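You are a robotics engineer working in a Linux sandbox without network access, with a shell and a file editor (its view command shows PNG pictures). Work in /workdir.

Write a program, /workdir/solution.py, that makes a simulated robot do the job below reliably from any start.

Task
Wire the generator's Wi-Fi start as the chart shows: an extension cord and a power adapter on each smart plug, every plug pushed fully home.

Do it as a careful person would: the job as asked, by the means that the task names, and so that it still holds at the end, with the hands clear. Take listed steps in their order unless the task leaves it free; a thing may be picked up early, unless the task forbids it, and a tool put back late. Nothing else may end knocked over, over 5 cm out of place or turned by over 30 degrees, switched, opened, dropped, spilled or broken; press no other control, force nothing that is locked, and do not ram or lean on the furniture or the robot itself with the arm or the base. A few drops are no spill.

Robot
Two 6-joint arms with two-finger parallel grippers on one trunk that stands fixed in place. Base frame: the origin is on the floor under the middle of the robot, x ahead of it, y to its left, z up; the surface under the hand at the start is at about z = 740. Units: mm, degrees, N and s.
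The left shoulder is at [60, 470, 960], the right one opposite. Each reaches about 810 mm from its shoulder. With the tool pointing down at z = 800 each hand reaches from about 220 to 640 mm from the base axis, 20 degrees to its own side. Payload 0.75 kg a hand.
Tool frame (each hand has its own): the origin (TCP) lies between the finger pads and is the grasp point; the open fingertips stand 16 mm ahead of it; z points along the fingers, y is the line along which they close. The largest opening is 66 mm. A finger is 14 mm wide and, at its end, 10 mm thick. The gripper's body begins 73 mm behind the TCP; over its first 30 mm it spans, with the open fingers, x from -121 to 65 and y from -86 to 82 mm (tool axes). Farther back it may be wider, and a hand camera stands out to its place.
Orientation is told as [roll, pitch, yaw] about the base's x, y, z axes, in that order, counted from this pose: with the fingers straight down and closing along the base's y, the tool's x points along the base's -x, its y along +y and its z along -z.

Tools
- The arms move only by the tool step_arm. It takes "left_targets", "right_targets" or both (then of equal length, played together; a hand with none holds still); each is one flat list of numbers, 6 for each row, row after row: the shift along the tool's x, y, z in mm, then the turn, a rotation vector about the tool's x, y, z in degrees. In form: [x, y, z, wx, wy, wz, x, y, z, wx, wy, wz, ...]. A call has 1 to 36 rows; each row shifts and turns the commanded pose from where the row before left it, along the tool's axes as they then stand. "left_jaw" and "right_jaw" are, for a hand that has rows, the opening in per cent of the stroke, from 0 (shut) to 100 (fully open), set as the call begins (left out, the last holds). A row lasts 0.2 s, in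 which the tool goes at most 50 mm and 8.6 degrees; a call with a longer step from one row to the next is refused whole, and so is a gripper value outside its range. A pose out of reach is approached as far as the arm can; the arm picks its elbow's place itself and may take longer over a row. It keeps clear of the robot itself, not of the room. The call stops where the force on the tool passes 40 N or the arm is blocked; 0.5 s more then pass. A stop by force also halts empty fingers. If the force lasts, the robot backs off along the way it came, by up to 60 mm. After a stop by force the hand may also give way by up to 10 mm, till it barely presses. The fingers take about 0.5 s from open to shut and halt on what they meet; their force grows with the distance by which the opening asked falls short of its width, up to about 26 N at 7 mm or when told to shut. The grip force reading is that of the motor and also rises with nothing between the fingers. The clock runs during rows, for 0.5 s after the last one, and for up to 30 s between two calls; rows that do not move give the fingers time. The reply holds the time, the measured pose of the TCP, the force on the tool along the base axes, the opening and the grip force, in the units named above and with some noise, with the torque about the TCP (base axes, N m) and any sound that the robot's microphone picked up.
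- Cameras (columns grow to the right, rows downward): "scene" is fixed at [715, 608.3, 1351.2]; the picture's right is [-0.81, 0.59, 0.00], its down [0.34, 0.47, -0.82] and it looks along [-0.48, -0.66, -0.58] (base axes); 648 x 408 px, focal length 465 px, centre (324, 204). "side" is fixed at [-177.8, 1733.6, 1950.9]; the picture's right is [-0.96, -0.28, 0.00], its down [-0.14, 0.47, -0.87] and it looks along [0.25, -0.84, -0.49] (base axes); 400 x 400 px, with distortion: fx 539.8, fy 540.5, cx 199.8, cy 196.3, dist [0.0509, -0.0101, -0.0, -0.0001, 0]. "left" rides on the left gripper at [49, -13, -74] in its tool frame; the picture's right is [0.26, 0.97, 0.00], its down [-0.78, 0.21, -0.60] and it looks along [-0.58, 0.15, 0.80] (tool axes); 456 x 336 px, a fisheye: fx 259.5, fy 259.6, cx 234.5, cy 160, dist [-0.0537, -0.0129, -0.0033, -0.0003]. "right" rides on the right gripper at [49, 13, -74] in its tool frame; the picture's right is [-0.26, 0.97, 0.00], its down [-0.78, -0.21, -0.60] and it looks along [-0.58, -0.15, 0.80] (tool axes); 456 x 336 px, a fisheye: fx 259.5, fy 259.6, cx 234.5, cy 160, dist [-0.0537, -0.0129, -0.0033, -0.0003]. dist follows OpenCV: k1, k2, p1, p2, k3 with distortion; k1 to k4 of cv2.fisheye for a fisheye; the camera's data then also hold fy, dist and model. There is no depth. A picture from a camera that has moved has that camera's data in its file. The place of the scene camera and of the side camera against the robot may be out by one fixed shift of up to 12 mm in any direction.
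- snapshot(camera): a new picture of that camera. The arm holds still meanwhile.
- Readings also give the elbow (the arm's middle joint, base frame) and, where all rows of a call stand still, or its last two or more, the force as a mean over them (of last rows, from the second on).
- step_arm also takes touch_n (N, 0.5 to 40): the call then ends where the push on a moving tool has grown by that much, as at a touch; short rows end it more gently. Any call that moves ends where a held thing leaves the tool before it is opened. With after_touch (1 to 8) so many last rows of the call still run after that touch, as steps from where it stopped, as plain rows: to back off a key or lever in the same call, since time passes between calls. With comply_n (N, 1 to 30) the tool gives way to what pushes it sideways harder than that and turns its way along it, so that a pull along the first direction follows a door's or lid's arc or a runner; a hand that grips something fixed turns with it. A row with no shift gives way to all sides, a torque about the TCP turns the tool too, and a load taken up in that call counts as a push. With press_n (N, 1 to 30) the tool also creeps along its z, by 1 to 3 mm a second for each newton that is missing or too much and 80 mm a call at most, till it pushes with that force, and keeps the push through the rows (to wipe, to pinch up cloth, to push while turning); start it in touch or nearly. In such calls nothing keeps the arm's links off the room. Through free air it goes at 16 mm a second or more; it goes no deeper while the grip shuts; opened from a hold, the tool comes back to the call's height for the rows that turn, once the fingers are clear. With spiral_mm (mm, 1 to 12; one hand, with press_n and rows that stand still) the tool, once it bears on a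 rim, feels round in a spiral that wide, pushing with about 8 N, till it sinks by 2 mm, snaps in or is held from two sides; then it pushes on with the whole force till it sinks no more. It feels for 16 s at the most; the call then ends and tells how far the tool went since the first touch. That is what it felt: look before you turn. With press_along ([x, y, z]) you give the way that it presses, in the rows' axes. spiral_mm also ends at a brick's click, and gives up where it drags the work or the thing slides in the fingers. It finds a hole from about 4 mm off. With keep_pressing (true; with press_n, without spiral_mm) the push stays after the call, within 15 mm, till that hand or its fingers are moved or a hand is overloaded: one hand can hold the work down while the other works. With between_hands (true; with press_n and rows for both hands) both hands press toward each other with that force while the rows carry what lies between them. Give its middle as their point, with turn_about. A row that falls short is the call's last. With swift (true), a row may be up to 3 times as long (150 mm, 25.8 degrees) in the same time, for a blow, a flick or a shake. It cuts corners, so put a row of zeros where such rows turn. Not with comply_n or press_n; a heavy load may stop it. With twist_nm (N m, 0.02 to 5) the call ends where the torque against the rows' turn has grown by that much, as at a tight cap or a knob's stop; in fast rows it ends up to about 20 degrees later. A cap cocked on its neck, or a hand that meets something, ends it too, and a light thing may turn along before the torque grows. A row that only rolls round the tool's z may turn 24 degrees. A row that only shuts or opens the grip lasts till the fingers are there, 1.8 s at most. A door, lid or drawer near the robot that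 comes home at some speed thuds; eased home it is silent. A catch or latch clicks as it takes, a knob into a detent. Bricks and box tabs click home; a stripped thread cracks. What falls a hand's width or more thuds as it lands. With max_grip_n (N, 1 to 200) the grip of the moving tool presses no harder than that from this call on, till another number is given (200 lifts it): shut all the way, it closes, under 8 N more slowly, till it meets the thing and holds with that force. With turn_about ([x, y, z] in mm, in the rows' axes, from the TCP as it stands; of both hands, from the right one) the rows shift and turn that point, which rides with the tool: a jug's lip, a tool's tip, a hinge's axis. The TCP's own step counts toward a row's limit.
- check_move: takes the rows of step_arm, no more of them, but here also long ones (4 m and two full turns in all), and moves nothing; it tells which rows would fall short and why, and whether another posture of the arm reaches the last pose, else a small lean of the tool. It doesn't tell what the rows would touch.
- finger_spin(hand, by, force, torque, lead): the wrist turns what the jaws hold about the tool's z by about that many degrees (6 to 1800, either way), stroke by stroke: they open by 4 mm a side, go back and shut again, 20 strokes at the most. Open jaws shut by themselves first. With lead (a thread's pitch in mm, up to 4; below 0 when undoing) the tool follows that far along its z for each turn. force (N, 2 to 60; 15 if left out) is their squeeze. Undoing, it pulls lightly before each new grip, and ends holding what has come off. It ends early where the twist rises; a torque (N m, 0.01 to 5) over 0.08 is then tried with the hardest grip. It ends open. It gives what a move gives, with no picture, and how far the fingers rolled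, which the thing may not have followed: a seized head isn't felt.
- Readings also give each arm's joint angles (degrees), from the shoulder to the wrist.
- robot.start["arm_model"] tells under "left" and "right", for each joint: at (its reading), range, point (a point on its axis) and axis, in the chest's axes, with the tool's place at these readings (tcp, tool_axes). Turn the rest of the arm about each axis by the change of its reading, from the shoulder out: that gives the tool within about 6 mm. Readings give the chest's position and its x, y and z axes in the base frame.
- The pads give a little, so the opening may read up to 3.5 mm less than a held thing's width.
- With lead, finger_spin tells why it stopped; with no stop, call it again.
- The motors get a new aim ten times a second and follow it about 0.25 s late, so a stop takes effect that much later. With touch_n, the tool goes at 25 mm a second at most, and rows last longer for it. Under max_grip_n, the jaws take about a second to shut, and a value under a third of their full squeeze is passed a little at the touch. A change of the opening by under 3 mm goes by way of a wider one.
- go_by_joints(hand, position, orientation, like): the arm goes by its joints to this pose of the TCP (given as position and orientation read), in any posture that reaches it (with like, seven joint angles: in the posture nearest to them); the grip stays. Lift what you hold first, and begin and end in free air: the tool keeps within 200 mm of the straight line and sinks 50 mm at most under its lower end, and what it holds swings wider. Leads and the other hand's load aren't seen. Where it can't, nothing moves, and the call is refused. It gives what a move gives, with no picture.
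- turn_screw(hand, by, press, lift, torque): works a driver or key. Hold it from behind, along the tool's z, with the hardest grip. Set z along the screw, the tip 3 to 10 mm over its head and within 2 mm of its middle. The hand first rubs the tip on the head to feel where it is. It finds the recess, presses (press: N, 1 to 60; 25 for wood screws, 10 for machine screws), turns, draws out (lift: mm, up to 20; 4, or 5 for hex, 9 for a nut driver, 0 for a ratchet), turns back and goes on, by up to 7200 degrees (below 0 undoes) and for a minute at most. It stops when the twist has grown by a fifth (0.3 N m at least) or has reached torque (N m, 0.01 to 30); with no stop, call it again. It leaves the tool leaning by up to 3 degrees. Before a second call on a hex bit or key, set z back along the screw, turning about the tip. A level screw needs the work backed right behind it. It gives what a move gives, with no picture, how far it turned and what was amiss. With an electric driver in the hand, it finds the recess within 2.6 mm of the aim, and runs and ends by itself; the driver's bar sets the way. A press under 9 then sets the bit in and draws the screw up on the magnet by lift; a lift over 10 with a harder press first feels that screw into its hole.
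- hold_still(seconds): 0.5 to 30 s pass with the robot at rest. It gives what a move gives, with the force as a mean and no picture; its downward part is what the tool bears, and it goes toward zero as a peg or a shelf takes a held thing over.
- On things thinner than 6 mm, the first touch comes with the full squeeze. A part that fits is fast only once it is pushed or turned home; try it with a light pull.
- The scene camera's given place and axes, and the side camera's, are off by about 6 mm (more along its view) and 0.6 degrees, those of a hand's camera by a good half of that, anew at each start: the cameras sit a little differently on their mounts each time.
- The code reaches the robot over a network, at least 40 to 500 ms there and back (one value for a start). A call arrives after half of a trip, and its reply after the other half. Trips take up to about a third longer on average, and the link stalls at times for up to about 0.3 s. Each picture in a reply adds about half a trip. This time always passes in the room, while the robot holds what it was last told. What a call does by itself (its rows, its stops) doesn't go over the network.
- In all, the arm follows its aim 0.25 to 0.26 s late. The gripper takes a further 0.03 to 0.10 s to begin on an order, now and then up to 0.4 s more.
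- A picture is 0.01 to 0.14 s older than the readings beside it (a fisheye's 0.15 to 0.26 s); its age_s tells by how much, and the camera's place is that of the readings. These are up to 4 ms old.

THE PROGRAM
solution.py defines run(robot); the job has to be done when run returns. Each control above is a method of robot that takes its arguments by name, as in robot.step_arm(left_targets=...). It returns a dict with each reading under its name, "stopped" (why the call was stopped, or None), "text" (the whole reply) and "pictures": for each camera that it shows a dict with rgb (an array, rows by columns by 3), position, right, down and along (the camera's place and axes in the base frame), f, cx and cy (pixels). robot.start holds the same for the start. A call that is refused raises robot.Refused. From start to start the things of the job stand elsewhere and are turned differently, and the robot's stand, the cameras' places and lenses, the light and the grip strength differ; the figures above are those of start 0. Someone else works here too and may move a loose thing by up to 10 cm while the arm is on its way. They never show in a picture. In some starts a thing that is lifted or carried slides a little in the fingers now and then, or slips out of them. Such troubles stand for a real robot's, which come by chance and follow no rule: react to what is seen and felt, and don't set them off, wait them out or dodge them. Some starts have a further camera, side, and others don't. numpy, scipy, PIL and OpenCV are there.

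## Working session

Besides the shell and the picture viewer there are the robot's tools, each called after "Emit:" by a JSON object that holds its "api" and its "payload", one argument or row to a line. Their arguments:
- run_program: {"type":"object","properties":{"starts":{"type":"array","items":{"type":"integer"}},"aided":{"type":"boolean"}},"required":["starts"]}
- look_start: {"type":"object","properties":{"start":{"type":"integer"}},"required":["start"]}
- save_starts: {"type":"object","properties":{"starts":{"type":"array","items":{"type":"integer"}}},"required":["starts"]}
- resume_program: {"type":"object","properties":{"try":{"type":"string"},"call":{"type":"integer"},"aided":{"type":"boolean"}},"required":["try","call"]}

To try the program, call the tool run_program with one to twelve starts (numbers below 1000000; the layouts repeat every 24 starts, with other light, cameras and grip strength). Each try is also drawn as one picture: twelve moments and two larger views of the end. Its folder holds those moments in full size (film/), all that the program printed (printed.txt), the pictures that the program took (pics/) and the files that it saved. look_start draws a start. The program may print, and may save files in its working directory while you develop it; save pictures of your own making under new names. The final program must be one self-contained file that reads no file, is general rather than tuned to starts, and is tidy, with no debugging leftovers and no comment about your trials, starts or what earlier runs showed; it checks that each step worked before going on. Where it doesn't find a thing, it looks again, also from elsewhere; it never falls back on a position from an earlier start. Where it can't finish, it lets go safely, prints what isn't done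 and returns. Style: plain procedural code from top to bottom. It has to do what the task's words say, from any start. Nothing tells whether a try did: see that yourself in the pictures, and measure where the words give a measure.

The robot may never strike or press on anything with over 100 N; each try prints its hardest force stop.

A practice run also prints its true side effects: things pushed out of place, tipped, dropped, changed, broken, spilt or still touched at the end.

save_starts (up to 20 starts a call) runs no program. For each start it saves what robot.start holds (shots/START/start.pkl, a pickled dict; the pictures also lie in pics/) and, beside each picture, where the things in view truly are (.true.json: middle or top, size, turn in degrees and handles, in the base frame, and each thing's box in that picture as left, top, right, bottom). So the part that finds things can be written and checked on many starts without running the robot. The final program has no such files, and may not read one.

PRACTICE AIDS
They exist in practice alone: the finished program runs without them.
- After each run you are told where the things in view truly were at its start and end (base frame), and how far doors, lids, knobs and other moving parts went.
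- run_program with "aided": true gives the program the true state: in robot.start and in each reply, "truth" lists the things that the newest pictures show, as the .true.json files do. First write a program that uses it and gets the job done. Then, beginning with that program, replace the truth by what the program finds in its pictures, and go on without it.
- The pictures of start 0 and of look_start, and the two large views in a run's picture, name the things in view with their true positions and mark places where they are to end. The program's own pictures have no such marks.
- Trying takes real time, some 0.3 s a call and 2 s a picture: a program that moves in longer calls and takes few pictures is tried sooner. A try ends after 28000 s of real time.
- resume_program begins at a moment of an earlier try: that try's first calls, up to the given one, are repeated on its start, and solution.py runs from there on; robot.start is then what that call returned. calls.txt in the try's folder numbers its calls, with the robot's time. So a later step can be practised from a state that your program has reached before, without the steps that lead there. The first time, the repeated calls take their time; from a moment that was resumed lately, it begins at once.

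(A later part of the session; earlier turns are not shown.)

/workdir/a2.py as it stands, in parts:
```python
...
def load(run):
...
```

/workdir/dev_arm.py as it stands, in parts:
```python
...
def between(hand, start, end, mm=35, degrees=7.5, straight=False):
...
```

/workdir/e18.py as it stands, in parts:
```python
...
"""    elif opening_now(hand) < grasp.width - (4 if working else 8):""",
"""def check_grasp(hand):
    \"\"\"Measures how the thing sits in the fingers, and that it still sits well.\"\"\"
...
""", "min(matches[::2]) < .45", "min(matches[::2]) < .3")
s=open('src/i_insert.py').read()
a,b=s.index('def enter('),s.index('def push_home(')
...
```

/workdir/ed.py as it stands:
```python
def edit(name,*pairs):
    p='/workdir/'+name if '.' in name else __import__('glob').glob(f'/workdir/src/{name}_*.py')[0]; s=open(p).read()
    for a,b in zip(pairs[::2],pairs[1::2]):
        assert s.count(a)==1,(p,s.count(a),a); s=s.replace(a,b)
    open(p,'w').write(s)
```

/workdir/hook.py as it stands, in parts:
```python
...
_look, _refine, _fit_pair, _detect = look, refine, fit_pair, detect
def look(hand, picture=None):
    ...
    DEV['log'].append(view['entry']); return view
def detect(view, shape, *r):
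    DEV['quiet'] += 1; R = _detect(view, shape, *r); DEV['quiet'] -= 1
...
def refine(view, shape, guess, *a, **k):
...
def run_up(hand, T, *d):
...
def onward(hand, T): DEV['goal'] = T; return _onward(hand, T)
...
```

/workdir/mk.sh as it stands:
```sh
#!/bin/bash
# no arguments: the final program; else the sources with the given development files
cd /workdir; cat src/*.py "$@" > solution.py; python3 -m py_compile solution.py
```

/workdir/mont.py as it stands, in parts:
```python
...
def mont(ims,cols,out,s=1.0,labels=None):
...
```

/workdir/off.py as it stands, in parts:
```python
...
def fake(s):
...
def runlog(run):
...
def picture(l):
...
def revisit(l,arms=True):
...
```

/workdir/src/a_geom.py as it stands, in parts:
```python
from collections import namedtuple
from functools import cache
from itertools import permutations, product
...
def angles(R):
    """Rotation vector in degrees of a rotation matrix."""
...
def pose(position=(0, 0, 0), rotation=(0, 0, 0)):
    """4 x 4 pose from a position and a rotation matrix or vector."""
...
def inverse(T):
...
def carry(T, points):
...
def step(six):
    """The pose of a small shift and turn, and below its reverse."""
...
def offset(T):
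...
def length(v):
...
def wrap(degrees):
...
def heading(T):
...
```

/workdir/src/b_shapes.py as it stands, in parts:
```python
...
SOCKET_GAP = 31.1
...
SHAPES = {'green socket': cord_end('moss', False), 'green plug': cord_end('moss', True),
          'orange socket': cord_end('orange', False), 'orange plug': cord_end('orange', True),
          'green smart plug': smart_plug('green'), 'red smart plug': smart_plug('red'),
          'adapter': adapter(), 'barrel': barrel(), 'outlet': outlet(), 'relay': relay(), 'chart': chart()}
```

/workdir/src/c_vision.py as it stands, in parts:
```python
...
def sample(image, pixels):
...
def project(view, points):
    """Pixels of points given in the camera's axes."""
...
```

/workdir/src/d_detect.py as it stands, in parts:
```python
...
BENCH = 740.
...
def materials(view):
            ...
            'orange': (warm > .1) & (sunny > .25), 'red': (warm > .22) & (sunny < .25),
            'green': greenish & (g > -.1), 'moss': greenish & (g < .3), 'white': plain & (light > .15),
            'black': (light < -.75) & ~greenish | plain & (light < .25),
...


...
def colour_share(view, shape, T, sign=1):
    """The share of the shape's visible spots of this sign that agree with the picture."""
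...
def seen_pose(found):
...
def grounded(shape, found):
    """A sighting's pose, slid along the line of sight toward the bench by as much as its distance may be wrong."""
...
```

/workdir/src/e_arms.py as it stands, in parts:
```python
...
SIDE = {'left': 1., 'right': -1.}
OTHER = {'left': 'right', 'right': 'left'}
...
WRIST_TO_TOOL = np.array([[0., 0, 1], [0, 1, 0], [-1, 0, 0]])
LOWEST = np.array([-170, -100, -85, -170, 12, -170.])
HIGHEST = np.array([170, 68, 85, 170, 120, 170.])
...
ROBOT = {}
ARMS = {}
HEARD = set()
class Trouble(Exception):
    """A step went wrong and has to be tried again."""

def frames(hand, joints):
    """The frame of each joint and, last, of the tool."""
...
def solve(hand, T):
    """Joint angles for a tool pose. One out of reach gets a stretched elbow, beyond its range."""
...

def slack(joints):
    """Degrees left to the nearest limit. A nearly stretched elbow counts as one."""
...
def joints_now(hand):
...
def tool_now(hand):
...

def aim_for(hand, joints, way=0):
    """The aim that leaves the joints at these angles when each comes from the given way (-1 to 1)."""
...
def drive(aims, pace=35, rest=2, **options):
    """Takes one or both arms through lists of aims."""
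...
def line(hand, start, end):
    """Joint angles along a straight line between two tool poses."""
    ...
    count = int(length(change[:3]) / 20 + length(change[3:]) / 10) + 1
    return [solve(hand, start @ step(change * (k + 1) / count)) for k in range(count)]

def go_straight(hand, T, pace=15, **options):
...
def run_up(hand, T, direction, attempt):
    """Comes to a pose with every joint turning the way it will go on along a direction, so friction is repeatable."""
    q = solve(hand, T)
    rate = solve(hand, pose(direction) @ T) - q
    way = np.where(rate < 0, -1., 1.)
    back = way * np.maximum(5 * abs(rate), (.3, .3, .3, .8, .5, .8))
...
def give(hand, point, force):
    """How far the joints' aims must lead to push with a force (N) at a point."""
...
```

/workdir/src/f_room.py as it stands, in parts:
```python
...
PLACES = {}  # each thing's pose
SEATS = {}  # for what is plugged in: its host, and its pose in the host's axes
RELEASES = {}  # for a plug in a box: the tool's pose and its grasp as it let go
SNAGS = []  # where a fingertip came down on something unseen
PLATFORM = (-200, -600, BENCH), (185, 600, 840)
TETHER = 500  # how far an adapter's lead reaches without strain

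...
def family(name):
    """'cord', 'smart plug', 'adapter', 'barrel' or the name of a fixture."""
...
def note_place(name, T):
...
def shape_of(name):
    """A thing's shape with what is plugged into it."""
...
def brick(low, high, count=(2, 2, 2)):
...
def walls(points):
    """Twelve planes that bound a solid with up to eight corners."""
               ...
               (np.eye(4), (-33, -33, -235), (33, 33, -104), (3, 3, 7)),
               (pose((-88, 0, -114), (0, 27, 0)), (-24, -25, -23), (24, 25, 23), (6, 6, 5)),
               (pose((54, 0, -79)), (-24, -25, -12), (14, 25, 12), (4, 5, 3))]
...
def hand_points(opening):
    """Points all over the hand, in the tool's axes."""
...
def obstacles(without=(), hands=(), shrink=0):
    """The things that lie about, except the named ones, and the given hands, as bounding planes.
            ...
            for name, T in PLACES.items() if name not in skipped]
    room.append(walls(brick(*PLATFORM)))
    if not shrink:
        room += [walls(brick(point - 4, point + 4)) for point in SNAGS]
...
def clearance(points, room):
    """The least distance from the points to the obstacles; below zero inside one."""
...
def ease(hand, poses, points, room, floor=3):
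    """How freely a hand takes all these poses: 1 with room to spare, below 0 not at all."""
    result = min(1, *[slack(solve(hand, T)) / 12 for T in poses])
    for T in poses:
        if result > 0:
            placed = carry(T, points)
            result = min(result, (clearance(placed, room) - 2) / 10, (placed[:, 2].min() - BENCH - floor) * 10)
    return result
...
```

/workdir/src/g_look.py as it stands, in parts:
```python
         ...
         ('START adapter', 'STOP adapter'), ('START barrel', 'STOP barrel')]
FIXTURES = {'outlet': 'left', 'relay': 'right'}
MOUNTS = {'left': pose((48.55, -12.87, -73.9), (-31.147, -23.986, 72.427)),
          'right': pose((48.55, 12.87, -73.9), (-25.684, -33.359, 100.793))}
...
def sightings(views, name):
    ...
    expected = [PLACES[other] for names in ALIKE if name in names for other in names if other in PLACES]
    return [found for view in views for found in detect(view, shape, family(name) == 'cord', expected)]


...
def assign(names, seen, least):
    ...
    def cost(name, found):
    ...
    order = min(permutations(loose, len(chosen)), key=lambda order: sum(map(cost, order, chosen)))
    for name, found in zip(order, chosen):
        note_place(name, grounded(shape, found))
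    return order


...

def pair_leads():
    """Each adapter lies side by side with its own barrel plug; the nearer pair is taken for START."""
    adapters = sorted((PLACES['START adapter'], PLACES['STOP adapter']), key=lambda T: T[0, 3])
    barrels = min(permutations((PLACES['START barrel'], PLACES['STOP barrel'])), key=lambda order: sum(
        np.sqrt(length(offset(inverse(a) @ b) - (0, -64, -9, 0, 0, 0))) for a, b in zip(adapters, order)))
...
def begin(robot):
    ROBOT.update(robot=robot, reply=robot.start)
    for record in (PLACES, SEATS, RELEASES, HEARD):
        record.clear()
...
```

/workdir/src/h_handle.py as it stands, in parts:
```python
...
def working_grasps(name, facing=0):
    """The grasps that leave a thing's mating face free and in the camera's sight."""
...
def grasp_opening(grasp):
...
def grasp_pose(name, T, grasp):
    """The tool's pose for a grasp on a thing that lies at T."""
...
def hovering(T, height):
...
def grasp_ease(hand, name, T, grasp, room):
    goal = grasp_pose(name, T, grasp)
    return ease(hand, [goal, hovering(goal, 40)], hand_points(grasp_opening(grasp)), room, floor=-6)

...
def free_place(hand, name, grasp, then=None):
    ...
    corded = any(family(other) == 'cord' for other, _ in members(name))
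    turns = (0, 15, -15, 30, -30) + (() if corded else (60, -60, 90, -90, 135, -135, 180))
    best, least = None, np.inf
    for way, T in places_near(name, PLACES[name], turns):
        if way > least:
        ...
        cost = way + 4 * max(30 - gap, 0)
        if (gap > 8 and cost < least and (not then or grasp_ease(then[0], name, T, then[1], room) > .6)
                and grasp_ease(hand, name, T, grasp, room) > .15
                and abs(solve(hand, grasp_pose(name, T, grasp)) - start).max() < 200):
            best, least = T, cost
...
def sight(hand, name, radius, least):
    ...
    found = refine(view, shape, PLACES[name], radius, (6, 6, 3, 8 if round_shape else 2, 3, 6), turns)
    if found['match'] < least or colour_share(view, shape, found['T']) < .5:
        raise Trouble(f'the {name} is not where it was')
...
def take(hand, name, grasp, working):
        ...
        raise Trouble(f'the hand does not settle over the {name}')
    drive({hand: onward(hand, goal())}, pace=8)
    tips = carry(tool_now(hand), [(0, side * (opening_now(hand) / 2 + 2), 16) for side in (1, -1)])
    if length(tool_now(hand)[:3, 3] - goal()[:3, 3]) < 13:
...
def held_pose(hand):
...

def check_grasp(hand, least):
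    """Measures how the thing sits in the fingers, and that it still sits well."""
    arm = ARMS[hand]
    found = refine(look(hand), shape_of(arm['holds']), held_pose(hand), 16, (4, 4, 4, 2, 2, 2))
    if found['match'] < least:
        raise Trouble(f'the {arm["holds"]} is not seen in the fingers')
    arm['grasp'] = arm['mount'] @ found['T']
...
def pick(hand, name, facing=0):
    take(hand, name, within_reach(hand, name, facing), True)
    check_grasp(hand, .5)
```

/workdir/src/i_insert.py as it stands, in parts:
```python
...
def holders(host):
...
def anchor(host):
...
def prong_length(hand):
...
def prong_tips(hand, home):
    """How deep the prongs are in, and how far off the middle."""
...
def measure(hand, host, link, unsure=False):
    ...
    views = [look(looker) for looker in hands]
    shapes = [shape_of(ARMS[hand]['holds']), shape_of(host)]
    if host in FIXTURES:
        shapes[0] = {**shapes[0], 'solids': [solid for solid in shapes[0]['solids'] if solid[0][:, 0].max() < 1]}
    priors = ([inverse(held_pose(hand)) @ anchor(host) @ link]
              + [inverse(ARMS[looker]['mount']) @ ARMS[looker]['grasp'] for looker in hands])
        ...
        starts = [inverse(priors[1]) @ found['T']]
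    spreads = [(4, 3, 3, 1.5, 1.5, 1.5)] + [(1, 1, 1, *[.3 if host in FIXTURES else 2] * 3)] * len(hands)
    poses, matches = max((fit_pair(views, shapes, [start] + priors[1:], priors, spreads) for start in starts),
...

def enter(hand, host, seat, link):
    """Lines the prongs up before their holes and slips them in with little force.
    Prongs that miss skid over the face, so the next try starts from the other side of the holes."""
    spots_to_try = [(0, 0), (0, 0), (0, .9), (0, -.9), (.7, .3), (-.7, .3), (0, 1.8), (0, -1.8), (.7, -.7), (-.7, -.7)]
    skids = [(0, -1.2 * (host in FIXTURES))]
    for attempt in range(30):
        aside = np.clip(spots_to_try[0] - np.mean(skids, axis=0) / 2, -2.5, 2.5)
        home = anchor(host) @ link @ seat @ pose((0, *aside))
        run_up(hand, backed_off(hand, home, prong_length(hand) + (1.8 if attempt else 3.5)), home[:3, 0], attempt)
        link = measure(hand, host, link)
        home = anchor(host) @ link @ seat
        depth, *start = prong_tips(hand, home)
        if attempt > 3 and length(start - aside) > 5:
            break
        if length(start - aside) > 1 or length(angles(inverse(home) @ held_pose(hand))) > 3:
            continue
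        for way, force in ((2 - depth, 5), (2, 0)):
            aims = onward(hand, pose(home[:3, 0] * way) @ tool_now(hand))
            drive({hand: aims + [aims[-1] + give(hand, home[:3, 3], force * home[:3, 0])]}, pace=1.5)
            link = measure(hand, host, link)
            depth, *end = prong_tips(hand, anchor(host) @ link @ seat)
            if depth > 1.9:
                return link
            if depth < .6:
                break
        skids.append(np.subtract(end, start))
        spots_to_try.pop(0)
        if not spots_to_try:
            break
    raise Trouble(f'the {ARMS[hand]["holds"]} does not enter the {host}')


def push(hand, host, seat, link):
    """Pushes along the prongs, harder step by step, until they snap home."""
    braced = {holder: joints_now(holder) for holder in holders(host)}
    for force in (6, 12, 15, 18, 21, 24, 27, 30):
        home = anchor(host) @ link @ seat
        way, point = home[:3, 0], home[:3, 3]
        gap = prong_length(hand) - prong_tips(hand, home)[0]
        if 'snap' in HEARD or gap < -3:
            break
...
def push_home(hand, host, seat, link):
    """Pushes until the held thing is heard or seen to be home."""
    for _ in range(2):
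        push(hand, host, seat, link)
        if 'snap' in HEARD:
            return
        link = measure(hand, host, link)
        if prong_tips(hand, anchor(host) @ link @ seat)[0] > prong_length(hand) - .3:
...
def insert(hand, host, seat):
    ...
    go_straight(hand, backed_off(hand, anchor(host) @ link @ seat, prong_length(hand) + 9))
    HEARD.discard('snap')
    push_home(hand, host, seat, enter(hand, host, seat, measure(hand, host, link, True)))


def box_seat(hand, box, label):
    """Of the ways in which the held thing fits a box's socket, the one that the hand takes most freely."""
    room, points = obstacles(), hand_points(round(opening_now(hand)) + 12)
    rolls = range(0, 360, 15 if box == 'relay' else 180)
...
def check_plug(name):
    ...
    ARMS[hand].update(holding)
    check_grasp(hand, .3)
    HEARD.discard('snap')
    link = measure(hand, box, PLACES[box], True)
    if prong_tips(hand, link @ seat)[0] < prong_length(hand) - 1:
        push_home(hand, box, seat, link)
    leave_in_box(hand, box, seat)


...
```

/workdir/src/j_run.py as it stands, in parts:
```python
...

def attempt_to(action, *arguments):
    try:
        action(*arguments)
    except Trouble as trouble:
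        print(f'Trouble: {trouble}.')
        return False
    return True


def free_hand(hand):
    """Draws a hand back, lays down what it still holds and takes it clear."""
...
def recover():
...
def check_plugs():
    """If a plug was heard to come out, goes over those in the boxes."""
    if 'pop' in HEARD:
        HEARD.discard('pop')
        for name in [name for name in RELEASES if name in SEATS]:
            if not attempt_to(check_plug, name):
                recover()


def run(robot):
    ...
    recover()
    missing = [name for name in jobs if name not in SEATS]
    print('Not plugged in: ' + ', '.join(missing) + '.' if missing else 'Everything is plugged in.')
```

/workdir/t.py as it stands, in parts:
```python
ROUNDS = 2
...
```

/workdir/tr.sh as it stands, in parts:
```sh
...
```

```bash
cd /workdir && cat > s24.py <<'E'
exec(open('off.py').read())
fake(0)
L=runlog('029_start33')
for l in L:
    if l['call'] in (560,574,587,599,614,627,640,658,673) and l['tag']=='sight':
        revisit(l); n='green plug'; T=PLACES[n]; room=obstacles([n])
        out=[]
        for g in working_grasps(n)[::3]:
            goal=grasp_pose(n,T,g); P=[goal,hovering(goal,40)]; pts=hand_points(grasp_opening(g))
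            out.append('t%d: sl%.0f cl%.0f fl%.0f'%(g.tilt,min(slack(solve('left',p)) for p in P),min(clearance(carry(p,pts),room) for p in P),carry(goal,pts[pts[:,2]<-65])[:,2].min()-BENCH))
        print(l['call'],T[:3,3].round(),round(heading(T)),'pitch %.0f'%np.degrees(np.arcsin(T[2,0])),*out)
print({n:(T[:3,3].round().tolist(),round(heading(T))) for n,T in PLACES.items() if n not in SEATS})
E
python3 s24.py; python3 show.py 029_start33 '[558,585,597,638]' 1.0 '(0,0,456,336)' nodots
```

```text
560 [338.  48. 752.] -75 pitch 6 t35: sl5 cl8 fl16 t32: sl3 cl9 fl23 t39: sl9 cl9 fl7 t43: sl14 cl9 fl-3 t29: sl2 cl9 fl29
574 [342.  47. 752.] -74 pitch 7 t35: sl5 cl11 fl14 t32: sl3 cl11 fl21 t39: sl10 cl11 fl5 t43: sl15 cl11 fl-5 t29: sl2 cl11 fl27
587 [363.  97. 751.] -53 pitch 3 t35: sl-5 cl4 fl22 t32: sl-10 cl4 fl29 t39: sl-4 cl4 fl13 t43: sl-5 cl4 fl3 t29: sl-8 cl4 fl35
599 [364.  98. 752.] -52 pitch 7 t35: sl-5 cl3 fl14 t32: sl-5 cl3 fl21 t39: sl-6 cl3 fl5 t43: sl-6 cl3 fl-5 t29: sl-9 cl3 fl27
614 [362. 108. 751.] -50 pitch 3 t35: sl-9 cl3 fl23 t32: sl-10 cl3 fl30 t39: sl-9 cl4 fl14 t43: sl-9 cl4 fl4 t29: sl-9 cl4 fl36
627 [364. 120. 751.] -46 pitch 4 t35: sl-3 cl1 fl22 t32: sl-8 cl1 fl28 t39: sl-3 cl2 fl12 t43: sl-4 cl1 fl3 t29: sl-10 cl1 fl34
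640 [366. 139. 751.] -39 pitch 4 t35: sl-0 cl-2 fl22 t32: sl-4 cl-2 fl28 t39: sl7 cl-2 fl12 t43: sl7 cl-1 fl3 t29: sl-6 cl-2 fl34
658 [369. 191. 751.] -23 pitch 4 t35: sl9 cl-3 fl20 t32: sl5 cl-1 fl27 t39: sl14 cl-6 fl11 t43: sl20 cl-8 fl2 t29: sl3 cl2 fl33
{'chart': ([666.0, -156.0, 740.0], 0), 'green smart plug': ([279.0, 16.0, 755.0], 101), 'red smart plug': ([413.0, 2.0, 760.0], 102), 'green plug': ([369.0, 191.0, 751.0], -23), 'outlet': ([551.0, 151.0, 779.0], 0), 'relay': ([553.0, -370.0, 778.0], 0)}
```

View /workdir/v/a.png

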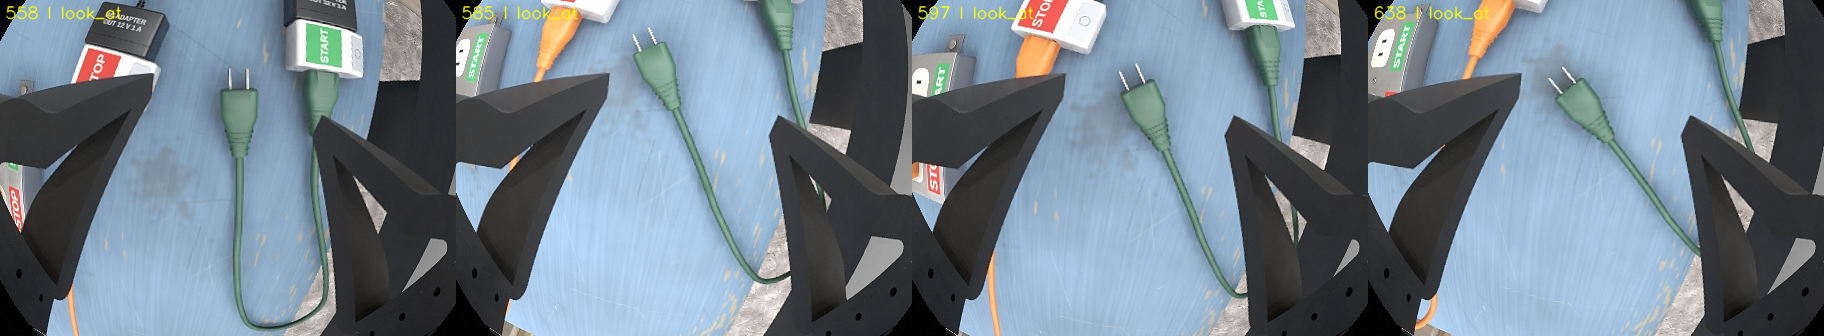

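```bash
cd /workdir && cat > s25.py <<'E'
exec(open('off.py').read())
S=pickle.load(open('shots/0/start.pkl','rb'))
for j in S['arm_model']['left']['joints'] if 'joints' in S['arm_model']['left'] else S['arm_model']['left'].items(): print(j)
fake(0)
# map of the left hand's working grasp on a cord end: best slack by place and heading
for hd in (-110,-90,-70,-50,-30,-10,10):
    print('heading',hd)
    for x in (280,340,400,460,520):
        row=[]
        for y in (300,220,140,60,-20):
            T=pose((x,y,750.5),(0,0,hd)); best=None
            for g in working_grasps('green plug'):
                if g.tilt>40: continue
                goal=grasp_pose('green plug',T,g); Q=[solve('left',p) for p in (goal,hovering(goal,40))]
                s=min(map(slack,Q))
                if best is None or s>best[0]: best=s,Q[0]
            row.append('%4.0f(%4.0f,%3.0f,%3.0f)'%(best[0],best[1][3],best[1][4],best[1][2]) if best[0]<4 else '%-18s'%'   .')
        print(' ',x,*row)
E
python3 s25.py
```

```text
('at', [54.4, 28.36, 0.0, 60.2, -0.03, 92.18, 54.35])
('range', [[-175.0, 175.0], [-104.0, 70.0], [0.0, 0.0], [2.0, 178.0], [-175.0, 175.0], [-105.0, 126.0], [-175.0, 175.0]])
('point', [[60.0, 470.0, -48.1], [60.0, 470.0, 0.0], [60.0, 470.0, 0.0], [173.4, 311.5, 235.7], [289.8, 148.9, 240.7], [348.0, 67.7, 243.2], [347.3, 68.8, 138.5]])
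('axis', [[0.0, 0.0, -1.0], [0.8131, 0.5821, 0.0], [0.0, 0.0, 0.0], [0.8131, 0.5821, 0.0], [-0.5819, 0.8129, -0.0251], [0.8131, 0.5821, 0.0005], [0.0071, -0.0107, 0.9999]])
('slides', [False, False, False, False, False, False, False])
('tcp', [346.7, 69.8, 43.5])
('tool_axes', [[-1.0, 0.0001, 0.0063], [0.0002, 0.9999, 0.0107], [-0.0063, 0.0107, -0.9999]])
heading -110
  280    .                  .                  .                  .                  .              
  340    .                  .                  .                  .                  .              
  400    .                  .                  .                  .                  .              
  460    .                  .                  .                  .                  .              
  520    .                  .                  .                  .                -13( -29, 82,-79)
heading -90
  280    .                  .                  .                  .                  .              
  340    .                  .                  .                  .                  .              
  400    .                  .                  .                  .                  .              
  460    .                  .                  .                  .                  .              
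  520    .                  .                  .                  .                  .              
heading -70
  280    .                  .                  .                  1(-141, 18, 36)   -0( -25, 12, 13)
  340    .                  .                  .                  4(-114, 17, 28)    .              
  400    .                  .                  .                  .                  .              
  460    .                  .                  .                  .                  .              
  520    .                  .                  .                  .                  .              
heading -50
  280    .                  1(-169, 28, 62)    .                  3( 131, 19, 35)    .              
  340    .                  .                  1(-169, 21, 44)   -2( 141, 13, 29)    .              
  400    .                  .                 -1(-147, 16, 35)   -2(  15, 10, 15)    .              
  460    .                  .                  1( -44, 13, 17)    .                  4(  12, 16,-10)
  520    .                  .                  .                  .                  .              
heading -30
  280    .                  .                  .                  .                  .              
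  340    0( 170, 29, 63)    .                  .                  .                  .              
  400    .                  .                  .                  .                  .              
  460    3(-151, 21, 43)   -2( 160, 16, 35)    1(  42, 13, 17)    .                  .              
  520    1(-130, 16, 30)   -3( -22,  9, 17)    .                  .                  .              
heading -10
  280    .                  .                  .                  .                  .              
  340    .                  .                  .                  .                  .              
  400    .                  .                  .                  .                  .              
  460    .                  .                  .                  .                  .              
  520    1( 128, 16, 30)    .                  .                  .                  .              
heading 10
  280    .                  .                  .                  .                  .              
  340    .                  .                  .                  .                  .              
  400    .                  .                  .                  .                  .              
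  460    .                  .                  .                  .                  .              
  520    .                  .                  .                  .                 -6(  39, 63,-60)
```

```bash
cd /workdir && cat > s26.py <<'E'
exec(open('off.py').read())
fake(0)
L=runlog('029_start36'); ims=[]
P=[l for l in L if l['call']>25][0]['places']; A=[l for l in L if l['call']>25][0]['arms']
for l in L[:12]:
    if l['tag']!='look_at': continue
    l2={**l,'arms':A,'places':P}; v=revisit(l2)
    for box in FIXTURES:
        T=P[box]
        if length(v['camera'][:2,3]-T[:2,3])>130: continue
        g=np.stack(np.meshgrid(np.arange(-110,110,.5),np.arange(-70,60,.5)),-1)
        pts=carry(inverse(v['camera'])@T,np.dstack([g[...,1],g[...,0],np.full(g.shape[:2],-36.)]))
        im=sample(np.float32(picture(l)['rgb'][...,::-1]),project(v,pts)).astype('uint8').copy()
        for y in range(-100,101,20): cv2.line(im,((y+110)*2,0),((y+110)*2,8),(0,0,255),1)
        for x in range(-60,60,20): cv2.line(im,(0,(x+70)*2),(8,(x+70)*2),(0,0,255),1)
        ims.append(im)
mont(ims,4,'v/a.png',1,['']*len(ims))
E
python3 s26.py
```

```text
(no output)
```

View /workdir/v/a.png

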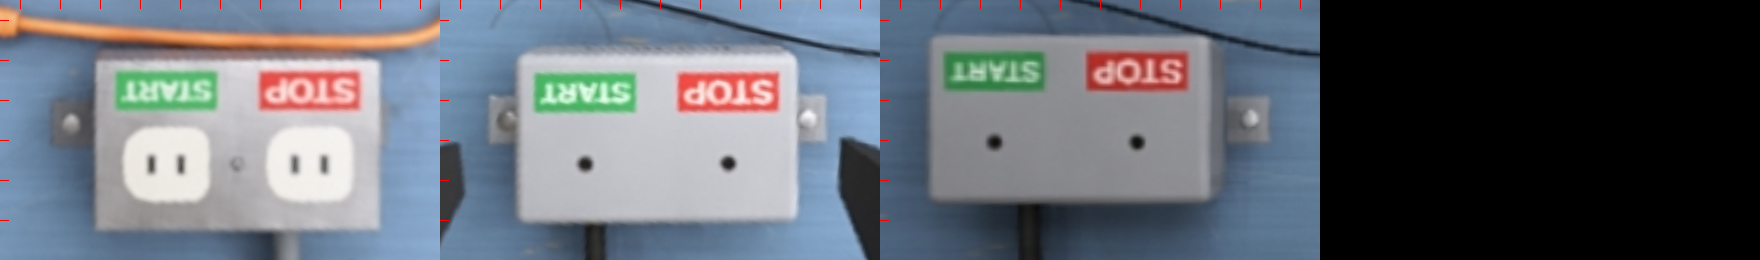

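```bash
cd /workdir && cat > e1.py <<'E'
from ed import edit
edit('d', """'green': greenish & (g > -.1), 'moss': greenish & (g < .3), 'white': plain & (light > .15),""",
"""'green': greenish & (g > -.1), 'white': plain & (light > .15),
            'moss': (sunny - warm > .13) & (warm < -.07) & (sunny > .02) & (g < .35),""",
"""def detect(view""", """def mated(found):
    \"\"\"Whether a cord's end has a smart plug on it.\"\"\"
    T = seen_pose(found)
    front = inverse(found['view']['camera']) @ pose(T[:3, 3], (0, 0, heading(T) + 180))
    return any(colour_share(found['view'], SHAPES[colour + ' smart plug'], front) > .7 for colour in ('green', 'red'))


def detect(view""")
edit('e', "-170, 12, -170.])", "-170, 8, -170.])",
'''def slack(joints):''', '''def solve_near(hand, T, joints):
    """The same for a pose close to a posture. Rather than swing right round, the wrist stays at its limit."""
    q = solve(hand, T)
    q[[3, 5]] = np.clip(joints + wrap(q - joints), -174, 174)[[3, 5]]
    return q


def slack(joints):''',
'''    return [solve(hand, start @ step(change * (k + 1) / count)) for k in range(count)]''',
'''    path = [solve(hand, start)]
    for k in range(count):
        path.append(solve_near(hand, start @ step(change * (k + 1) / count), path[-1]))
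    return path[1:]''',
'''    q = solve(hand, T)
    rate = solve(hand, pose(direction) @ T) - q
''', '''    q = solve_near(hand, T, joints_now(hand))
    rate = solve_near(hand, pose(direction) @ T, q) - q
''',
'''def aim_for(''', '''def force_now(hand):
    return np.array(ROBOT['reply'][hand + '_force'])


def aim_for(''')
edit('f', "RELEASES = {}", "LOOSE = set()  # what is in its socket, but perhaps not home\nRELEASES = {}",
"(-24, -25, -23), (24, 25, 23), (6, 6, 5)", "(-30, -31, -29), (30, 31, 29), (7, 7, 6)",
'''    room.append(walls(brick(*PLATFORM)))
''', '''    room += [walls(brick(*PLATFORM))] + [walls(carry(PLACES[box], brick(*TABS))) for box in FIXTURES if box in PLACES]
''',
'''TETHER = 500''', '''FIXTURES = {'outlet': 'left', 'relay': 'right'}  # the boxes, and the hand that serves each
TABS = (-22, -86, -40), (4, 86, -32)  # by which a box is screwed down
TETHER = 500''',
'''    result = min(1, *[slack(solve(hand, T)) / 12 for T in poses])
''', '''    joints = [solve(hand, T) for T in poses]
    result = min(1, min(map(slack, joints)) / 12, 3 - np.ptp(joints, axis=0).max() / 20)
    floor = np.where(points[:, 2] < -65, max(floor, 2), floor)
''',
"(placed[:, 2].min() - BENCH - floor) * 10)", "((placed[:, 2] - floor).min() - BENCH) * 10)")
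edit('g', "FIXTURES = {'outlet': 'left', 'relay': 'right'}\n", "",
'''    return [found for view in views for found in detect(view, shape, family(name) == 'cord', expected)]''',
'''    return [found for view in views for found in detect(view, shape, family(name) == 'cord', expected)
            if family(name) != 'cord' or not mated(found)]''',
'''    for name, found in zip(order, chosen):
        note_place(name, grounded(shape, found))
    return order
''', '''    pairs = [(name, found) for name, found in zip(order, chosen) if family(name) != 'cord' or cost(name, found) < 135]
    for name, found in pairs:
        note_place(name, grounded(shape, found))
    return [name for name, _ in pairs]
''',
'''            pair_leads()
''', '''            pair_leads()
            for box in FIXTURES:
                PLACES[box] = pose((*PLACES[box][:2, 3], BENCH + SHAPES[box]['rest']), (0, 0, heading(PLACES[box])))
''',
"(PLACES, SEATS, RELEASES, HEARD)", "(PLACES, SEATS, LOOSE, RELEASES, HEARD)")
edit('h', "[goal, hovering(goal, 40)], hand_points", "[goal, hovering(goal, 25), hovering(goal, 50)], hand_points",
'''    turns = (0, 15, -15, 30, -30) + (() if corded else (60, -60, 90, -90, 135, -135, 180))
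''', '''    turns = (0, 15, -15, 30, -30) + (() if corded else (60, -60, 90, -90, 135, -135, 180))
    springs = [pose(rotation=(0, 0, yaw)) for yaw in ((12, -12) if family(name) == 'cord' else ())]
''',
'''        if (gap > 8 and cost < least and (not then or grasp_ease(then[0], name, T, then[1], room) > .6)
''', '''        if (gap > 8 and cost < least and (not then or grasp_ease(then[0], name, T, then[1], room) > .6)
                and all(not then or grasp_ease(then[0], name, T @ spring, then[1], room) > 0 for spring in springs)
''',
"if found['match'] < least or colour_share(view, shape, found['T']) < .5:",
"if found['match'] < (least if colour_share(view, shape, found['T']) > .5 else .75):",
'''    drive({hand: onward(hand, goal())}, pace=8)
''', '''    for _ in range(2):
        drive({hand: onward(hand, goal())}, pace=8)
        if tool_now(hand)[2, 3] < goal()[2, 3] + 2.5 or force_now(hand)[2] > 7:
            break
''',
'''def check_grasp(hand, least):
    """Measures how the thing sits in the fingers, and that it still sits well."""
    arm = ARMS[hand]
    found = refine(look(hand), shape_of(arm['holds']), held_pose(hand), 16, (4, 4, 4, 2, 2, 2))
    if found['match'] < least:
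''', '''def held_shape(hand, host=None):
    """The shape of what a hand holds. Over a box its prongs look dark instead of bright."""
    shape = shape_of(ARMS[hand]['holds'])
    return {**shape, 'solids': [(solid, 'black' if mix == 'white' and host in FIXTURES else mix)
                                for solid, mix in shape['solids']]}


def check_grasp(hand, host=None):
    """Measures how the thing sits in the fingers, and that it still sits well.
    At the host it has been measured before, and is taken to have shifted only if that clearly fits better."""
    arm, view, shape = ARMS[hand], look(hand), held_shape(hand, host)
    found = refine(view, shape, held_pose(hand), 16, (4, 4, 4, 2, 2, 2))
    if host:
        steady = refine(view, shape, held_pose(hand), 0, (2, 2, 1, 1, 1, 1))
        found = steady if steady['match'] > found['match'] - .08 else found
    if found['match'] < (.3 if host else .5):
''',
"    check_grasp(hand, .5)", "    check_grasp(hand)")
edit('i', '''    shapes = [shape_of(ARMS[hand]['holds']), shape_of(host)]
    if host in FIXTURES:
        shapes[0] = {**shapes[0], 'solids': [solid for solid in shapes[0]['solids'] if solid[0][:, 0].max() < 1]}
''', '''    shapes = [held_shape(hand, host), shape_of(host)]
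    if host in FIXTURES:
        outside = max(carry(inverse(link), held_pose(hand)[:3, 3])[2], .5)
        shapes[0]['solids'] = [(np.minimum(solid, (outside, 99, 99)), mix) for solid, mix in shapes[0]['solids']]
''',
'''[(1, 1, 1, *[.3 if host in FIXTURES else 2] * 3)] * len(hands)''',
'''[(1, 1, .3, .3, .3, .3) if host in FIXTURES else (1, 1, 1, 2, 2, 2)] * len(hands)''')
s=open('src/i_insert.py').read()
a,b=s.index('def enter('),s.index('def box_seat(')
s=s[:a]+'''def enter(hand, host, seat, link):
    """Lines the prongs up before their holes and slips them in with little force.
    Prongs that miss skid over the face, so the next try starts from the other side of the holes."""
    spots_to_try = [(0, 0), (0, 0), (0, 0), (0, .9), (0, -.9), (.7, .3), (-.7, .3), (0, 1.8), (0, -1.8),
                    (.7, -.7), (-.7, -.7), (0, 2.7), (0, -2.7)]
    skids, aside = [], np.array((0, .6 * (host in FIXTURES)))
    for attempt in range(45):
        home = anchor(host) @ link @ seat @ pose((0, *aside))
        run_up(hand, backed_off(hand, home, prong_length(hand) + (1.8 if attempt else 3.5)), home[:3, 0], attempt)
        link = measure(hand, host, link)
        home = anchor(host) @ link @ seat
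        depth, *start = prong_tips(hand, home)
        if length(start - aside) > 1 or length(angles(inverse(home) @ held_pose(hand))) > 3:
            continue
        for way, force in ((2 - depth, 5), (2, 0)):
            aims = onward(hand, pose(home[:3, 0] * way) @ tool_now(hand))
            drive({hand: aims + [aims[-1] + give(hand, home[:3, 3], force * home[:3, 0])]}, pace=1.5)
            link = measure(hand, host, link)
            depth, *end = prong_tips(hand, anchor(host) @ link @ seat)
            if depth > 1.9:
                return link
            if depth < .6:
                break
        go_straight(hand, pose(-4 * home[:3, 0]) @ tool_now(hand), pace=4)
        skids.append(np.subtract(end, start))
        if len(skids) == len(spots_to_try):
            break
        aside = np.clip(spots_to_try[len(skids)] - np.mean(skids, axis=0) * (.5, .9)[len(skids) % 2], -3.5, 3.5)
    raise Trouble(f'the {ARMS[hand]["holds"]} does not enter the {host}')


def push(hand, host, seat, link, most):
    """Pushes along the prongs, harder step by step, until they snap home."""
    braced = {holder: joints_now(holder) for holder in holders(host)}
    for force in (6, *range(12, most + 1, 3)):
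        home = anchor(host) @ link @ seat
        way, point = home[:3, 0], home[:3, 3]
        gap = prong_length(hand) - prong_tips(hand, home)[0]
        if 'snap' in HEARD or gap < -4 or max(length(force_now(either)) for either in SIDE) > 33:
            break
        goal = backed_off(hand, home, gap - 1)
        q = solve(hand, goal)
        aims = {holder: [aim_for(holder, joints) + give(holder, point, -force * way)]
                for holder, joints in braced.items()}
        aims[hand] = [aim_for(hand, q, np.clip((solve(hand, pose(way) @ goal) - q) / .03, -1, 1))
                      + give(hand, point, force * way)]
        drive(aims, pace=2.5)


def push_home(hand, host, seat, link):
    """Pushes until the held thing is heard or seen to be home, easing off and lining it up anew in between."""
    name = ARMS[hand]['holds']
    LOOSE.add(name)
    for most in (33, 42, 48, 48):
        attempt_to(push, hand, host, seat, link, most)
        attempt_to(relax, [hand] + holders(host))
        if 'snap' in HEARD:
            LOOSE.discard(name)
            return
        with suppress(Trouble):
            link = measure(hand, host, link)
            if most > 33 and prong_tips(hand, anchor(host) @ link @ seat)[0] > prong_length(hand) - .3:
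                LOOSE.discard(name)
                return


def insert(hand, host, seat):
    """From just before its host, puts the held thing in."""
    for holder in [hand] + holders(host):
        check_grasp(holder, host)
    link = next((ARMS[holder]['grasp'] for holder in holders(host)), PLACES[host])
    go_straight(hand, backed_off(hand, anchor(host) @ link @ seat, prong_length(hand) + 9))
    HEARD.discard('snap')
    push_home(hand, host, seat, enter(hand, host, seat, measure(hand, host, link, True)))


'''+s[b:]
open('src/i_insert.py','w').write(s)
edit('i', '''    check_grasp(hand, .3)
    HEARD.discard('snap')
    link = measure(hand, box, PLACES[box], True)
    if prong_tips(hand, link @ seat)[0] < prong_length(hand) - 1:
        push_home(hand, box, seat, link)
    leave_in_box(hand, box, seat)
''', '''    HEARD.discard('snap')
    link = held_pose(hand) @ inverse(seat)
    with suppress(Trouble):
        link = measure(hand, box, link)
    push_home(hand, box, seat, link)
    leave_in_box(hand, box, seat)
''')
edit('a', 'from functools', 'from contextlib import suppress\nfrom functools')
edit('j', '''def attempt_to(action, *arguments):
    try:
        action(*arguments)
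    except Trouble as trouble:
        print(f'Trouble: {trouble}.')
        return False
    return True


''', '',
'''    """If a plug was heard to come out, goes over those in the boxes."""
    if 'pop' in HEARD:
        HEARD.discard('pop')
        for name in [name for name in RELEASES if name in SEATS]:
            if not attempt_to(check_plug, name):
                recover()
''', '''    """Goes over the loose plugs in the boxes; over all of them if one was heard to come out."""
    doubtful = [name for name in RELEASES if name in SEATS and (name in LOOSE or 'pop' in HEARD)]
    HEARD.discard('pop')
    for name in doubtful:
        if not attempt_to(check_plug, name):
            recover()
''',
"if name not in SEATS]\n    print('Not plugged in: '", "if name not in SEATS or (LOOSE & {name, SEATS[name][0]})]\n    print('Not plugged in: '")
edit('e', '''def frames(hand''', '''def attempt_to(action, *arguments):
    try:
        action(*arguments)
    except Trouble as trouble:
        print(f'Trouble: {trouble}.')
        return False
    return True


def frames(hand''')
E
python3 e1.py && ./mk.sh hook.py t.py && ./tr.sh 029_start37 663 690 150
```

```text
663 check_plug START barrel
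663 park left
666 before shutting: miss (base) [1 -529.4 -21.9] F [-1.7 -0.1 1.]
668 fit m0.65 sh0.53 d [-4.5 0.4 1.4 0.3 0.3 0.8]
668 pads [-10.5 -0.3 2.3] lean 35
669 fit m0.58 sh0.47 d [0.3 -0.2 0.6 -0.2 1.1 0.3]
669 pair [0.89, 0.58] dX [0.3 -0.2 0.6 -0.1 1 0.3] slip [0 0 0.1 0 0 -0.]
669 tips [8 -1.9 -1.2] ang [-59.8 -0.2 0.]
669 let_go right
671 check_plug STOP barrel
671 park left
674 before shutting: miss (base) [-6.1 -453.6 -22.5] F [-3.4 -1.4 2.3]
675 TROUBLE the STOP barrel has come out of the relay
675 recover
676 let_go right
678 park right
679 park left
679 check_plug green plug
679 park right
681 before shutting: miss (base) [0.5 -1.5 -10.5] F [-9.2 1.8 5.5]
683 fit m0.41 sh0.78 d [0.9 -0.3 -2.2 -0.6 -1.3 -0.9]
683 pads [-16.9 0.1 5.1] lean 42
684 fit m0.58 sh0.66 d [1.9 1 2.6 0 0.2 0.6]
684 pair [0.61, 0.58] dX [1.9 1 2.6 -0.1 0.2 0.5] slip [0 -0.1 -0.1 0 0 -0.1]
684 tips [14.6 -0.5 -1.7] ang [-1.4 -1.5 0.2]
684 let_go left
686 plug_into_box STOP barrel relay STOP
686 park left
687 pick right STOP barrel
687 find right STOP barrel
687 glance right STOP barrel [602.7 -243.6 790.7] 0 200
689 fetch right STOP barrel  0
689 take right STOP barrel G((-12, 0) f0 s0 t-12) False
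```

```bash
cd /workdir && ./tr.sh 029_start37 687 726 130 | grep "take\|put_down\|TROUBLE\|fetch\|glance\|opening\|heard\|fit"; python3 show.py 029_start37 '[668,689,691,695,697,702]' 1.0 '(0,0,456,336)' nodots
```

```text
687 glance right STOP barrel [602.7 -243.6 790.7] 0 200
689 fetch right STOP barrel  0
689 take right STOP barrel G((-12, 0) f0 s0 t-12) False
691 fit m0.88 sh1.00 d [0.4 0.8 1.1 -6.9 -0.4 1.]
693 fit m0.84 sh1.00 d [0.9 -0.4 0.6 -0.9 0.4 0.1]
695 fit m0.84 sh1.00 d [0.4 -0.1 0.6 0.5 0.6 -0.]
698 opening 11.9
698 put_down right [548 -162 746.]/-40
702 glance right STOP barrel [538.3 -153 746.8] 0 200
704 take right STOP barrel G((-12, 0) f0 s5 t35) True
707 fit m0.89 sh1.00 d [0.4 -0.1 0.6 1.8 0.3 -0.2]
709 fit m0.87 sh1.00 d [-0.3 -0.3 1 -1.5 0.3 -0.2]
712 opening 11.8
713 fit m0.75 sh0.56 d [0.3 -0.2 -1.7 0 0.1 -0.8]
715 fit m0.73 sh0.56 d [0 0.4 -0.2 -0.1 0.3 0.8]
717 fit m0.86 sh0.80 d [1.2 0.9 0.9 0.2 1.2 0.5]
726 TEXT ['heard: snap']
```

View /workdir/v/a.png

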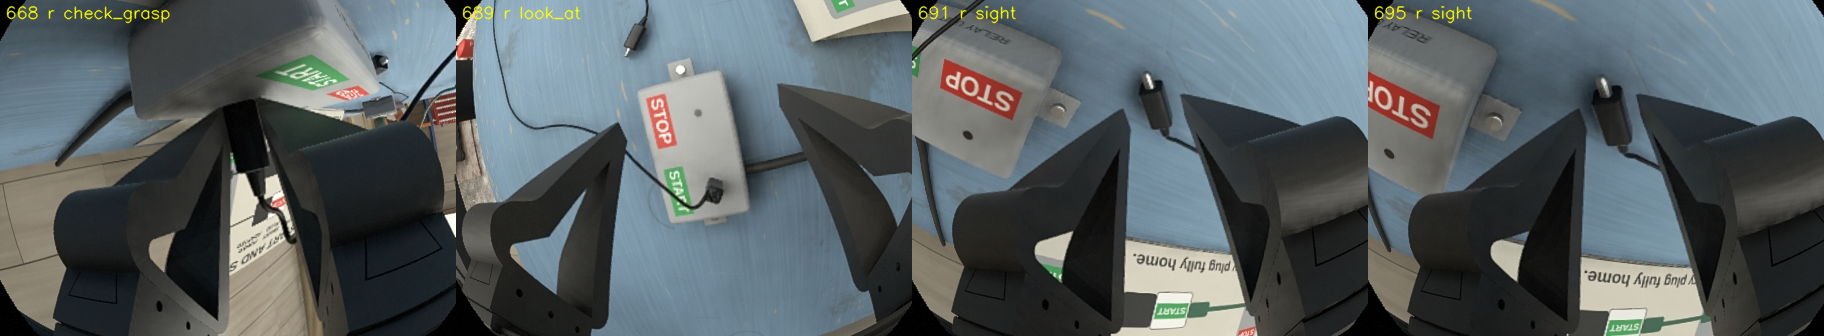

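```bash
cd /workdir && python3 - <<'E'
from ed import edit
edit('i','''    link = held_pose(hand) @ inverse(seat)
    with suppress(Trouble):
        link = measure(hand, box, link)
    push_home(hand, box, seat, link)
''','''    link, depth = held_pose(hand) @ inverse(seat), 0
    with suppress(Trouble):
        check_grasp(hand, box)
        link = measure(hand, box, PLACES[box], True)
        depth = prong_tips(hand, link @ seat)[0]
    if name in LOOSE or depth < prong_length(hand) - 1:
        push_home(hand, box, seat, link)
''')
E
cat > s27.py <<'E'
exec(open('off.py').read())
np.set_printoptions(precision=1,suppress=True,linewidth=200,sign=' ')
fake(0); _look=look
# replays box insertions with the new measuring
for run in sorted(glob.glob('runs/02[89]*')):
    L=runlog(run[5:]); tr=open(run+'/trace.txt').read()
    for i,(a,b) in enumerate(zip(L,L[1:])):
        h=a['hand']; n=a['arms'][h]['holds']; box=sys.argv[1]
        if a['tag']=='check_grasp' and b['tag']=='measure' and n and h==FIXTURES[box] and not a['arms'][OTHER[h]]['holds'] and 'pair' in b:
            look=_look; revisit(a)
            for x in FIXTURES: PLACES[x]=pose((*PLACES[x][:2, 3], BENCH + SHAPES[x]['rest']), (0, 0, heading(PLACES[x])))
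            def at(l):
                global look
                ROBOT['reply']=l['reply']; look=lambda hand: _look(hand,picture(l))
            at(a); g0=ARMS[h]['grasp']
            try: check_grasp(h,box)
            except Trouble as t: print(run[6:8],run[14:],a['call'],t); continue
            out=['dg%s'%offset(inverse(g0)@ARMS[h]['grasp'])[:3]]; link=PLACES[box]
            for k,l in enumerate(L[i+1:]):
                if l['tag']!='measure': break
                at(l)
                try: link=measure(h,box,link,k==0)
                except Trouble: out.append('X'); continue
                t=carry(inverse(link)@held_pose(h),(prong_length(h),0,0)); R=(inverse(link)@held_pose(h))[:3,:3]
                e=np.array([0,SOCKET_GAP*np.sign(t[1]),0])-t; e=-R.T@e
                if k==0: out.append('tilt%s'%angles(inverse(PLACES[box])@link))
                if -t[2]>1.5 or k==0: out.append('%s'%np.r_[-t[2],e[1:]])
            print(run[6:8],run[14:],a['call'],n[0],*out)
E
python3 s27.py outlet
```

```text
28 12 610 o dg[-0.2  0.2 -0.3] tilt[-0.1  0.1  0.8] [-7.7  4.3  4. ] [ 3.1  0.2 -0.4] [11.6 -0.5 -0.1] [13.5 -0.6 -0. ] [14.7 -0.5 -0.2]
28 12 669 g dg[-0.1  0.2 -0. ] tilt[-0.2  0.3  0.9] [-6.7 -0.5 -1.8] [ 3.3  0.4 -0.7] [13.2  1.1 -0.3] [14.1  1.1 -0.3]
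28 13 660 o dg[-0.3  0.3  0.1] tilt[-0.2 -0.5  0.1] [-0.8 14.1 13.3]
28 13 824 g dg[-0.2  0.2  0. ] tilt[-0.2 -0.3  0.2] [-0.5  5.4  6.6] [ 3.8  0.1 -0.4] [14.8 -0.9  2.7]
28 4 458 o dg[-0.2  0.1 -0.3] tilt[-0.1 -0.3  0.1] [-4.8  2.6  8.6] [ 2.8  0.3 -0.5] [15.1  0.2 -0.2]
28 4 501 g dg[ 0.1  0.2 -0.1] tilt[-0.1 -0.2  0. ] [-4.7  2.4  4.1] [ 1.7  0.  -0.3] [ 3.7  0.3 -0.3] [ 13.    0.6   0.2] [14.4  0.8 -0. ]
28 5 420 o dg[-0.1  0.3  0. ] tilt[ 0.4 -0.6  0.7] [-4.9  4.6  7.1] [ 2.4  0.3 -0.5] [13.4  0.3 -0.3] [14.   0.4 -0.6]
28 5 505 g dg[-0.1  0.3  0.5] tilt[ 0.1 -0.2  0.3] [-3.4  2.2  3. ]
28 6 470 o dg[-0.1  0.2 -0.1] tilt[-0.  -0.1  0. ] [-7.3  1.3  4.3] [ 3.4  0.4 -0.6] [14.9 -0.1  0. ]
28 6 501 g dg[ 0.   0.2 -0.1] tilt[-0.1  0.   0.1] [-4.8 -0.2  2.4] [ 2.3  0.1  0. ] [15.3  0.2 -0.1]
28 8 610 o dg[-0.2  0.3  0.1] tilt[-0.3  0.4 -0.7] [-7.9  1.3  1.3] [ 2.6  0.3 -0.1] [ 11.    0.3   0.1] [ 14.1   0.3   0.3]
28 8 683 g dg[ 0.9  0.  -0. ] tilt[-0.3  0.2 -0.6] [-0.6 -5.5  1.2] [ 3.2  0.1 -0.9] [12.5 -0.1  0.1] [15.2  0.1 -0.2]
29 31 368 o dg[ 0.4  0.3 -0.2] tilt[-0.1  0.3  0.6] [-8.1  3.8  4.3]
29 31 392 o dg[ 0.1 -0.2 -0.3] tilt[ 0.   0.2  0.4] [-11.    3.7   1. ] [ 2.8  0.3 -0.4] [ 12.1   0.1   0.2] [ 11.9   0.2   0. ]
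29 31 524 g dg[ 3.5  0.3 -0.2] tilt[-0.1  0.2  0.2] [-9.3  3.3 -0.1]
29 31 586 g dg[ 0.1 -0.5 -0.2] tilt[-0.1  0.2  0.2] [-8.1  1.8  3.4] [ 1.7  0.2  2. ] [ 4.   0.5  2. ] [ 11.6   0.    3.8]
29 31 669 o dg[ 0.1 -0.  -0.4] tilt[-0.   0.1  0.3] [-7.7 -7.1  6.1]
29 31 790 o dg[ 0.4 -1.  -0.4] tilt[-0.1  0.3  0.2] [-2.4 -5.   7.8]
29 31 873 o dg[-0.1  0.  -0.2] tilt[-0.   0.2  0.3] [-16.5  -0.1  -0.5] [ 1.9  0.2 -0.9] [11.3 -0.1 -0.5]
29 32 407 o dg[-0.5  0.4  0.4] tilt[-0.1  0.4 -0.2] [-6.7  3.2  2.8] [ 3.1  0.2 -0.3] [13.  -0.2  0.1]
29 32 445 g dg[-0.   0.3  0.1] tilt[-0.2  0.3 -0.3] [-4.9  0.3 -1.6] [ 2.3  0.  -0.1] [11.4 -0.   0.1]
29 33 535 o dg[ 0.   0.2 -0.1] tilt[ 0.1  0.5  0.3] [-11.4   8.   -1.8] [ 3.5  0.4  0.2]
29 33 685 g dg[ 0.1 -0.2  0. ] tilt[-0.   0.4 -0.1] [-3.1 -1.2  2.1] [ 3.4  0.2  0.4]
29 35 451 o dg[-0.   0.  -0.4] tilt[-0.1  0.5 -0.4] [-5.4  1.3  1.3] [ 3.   0.2 -1. ] [10.9  0.  -0.6] [13.  -0.1 -0. ]
29 35 629 g dg[-0.   0.2 -0.4] tilt[-0.1  0.4 -0.6] [-7.8 -1.4  0.6] [ 1.6 -0.2 -0.9] [ 3.3  0.1 -0.7] X
29 36 368 o dg[-0.1  0.1 -0.2] tilt[-0.2 -0.1  0. ] [-4.5  1.6  7.3] [ 3.1  0.6  2.1] [ 11.3   0.5   1.7]
29 36 441 g dg[ 0.1  0.2 -0.1] tilt[-0.3  0.1 -0. ] [-7.3  0.9  3.3] [ 2.7  0.1 -0.5] [11.1 -0.1  0.4]
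29 37 515 o dg[ 0.5  0.4  0.8] tilt[ 0.1 -0.5  0.8] [-4.3  3.6  4.6] [ 3.6  0.4  0.6] X
29 37 642 g dg[ 0.1  0.2 -0. ] tilt[-0.1 -0.3  0.5] [-7.6  5.7  2.4] [ 3.6 -0.1 -0.6]
29 37 683 g dg[ 0.4 -0.1 -1.3] tilt[ 0.  -0.1  0.5] [14.1 -0.3 -1.2]
```

```bash
cd /workdir && python3 show.py 029_start36 '[369,371,398,406]' 4 '(170,40,285,150)' && cp v/a.png v/b1.png && python3 show.py 029_start31 '[587,589,618,624]' 4 '(170,40,285,150)' && python3 -c "
import cv2,numpy as np
a,b=cv2.imread('v/b1.png'),cv2.imread('v/a.png'); w=max(a.shape[1],b.shape[1]); p=lambda x:np.pad(x,((0,0),(0,w-x.shape[1]),(0,0)))
cv2.imwrite('v/a.png',np.vstack([p(a),p(b)]))"
```

```text
(no output)
```

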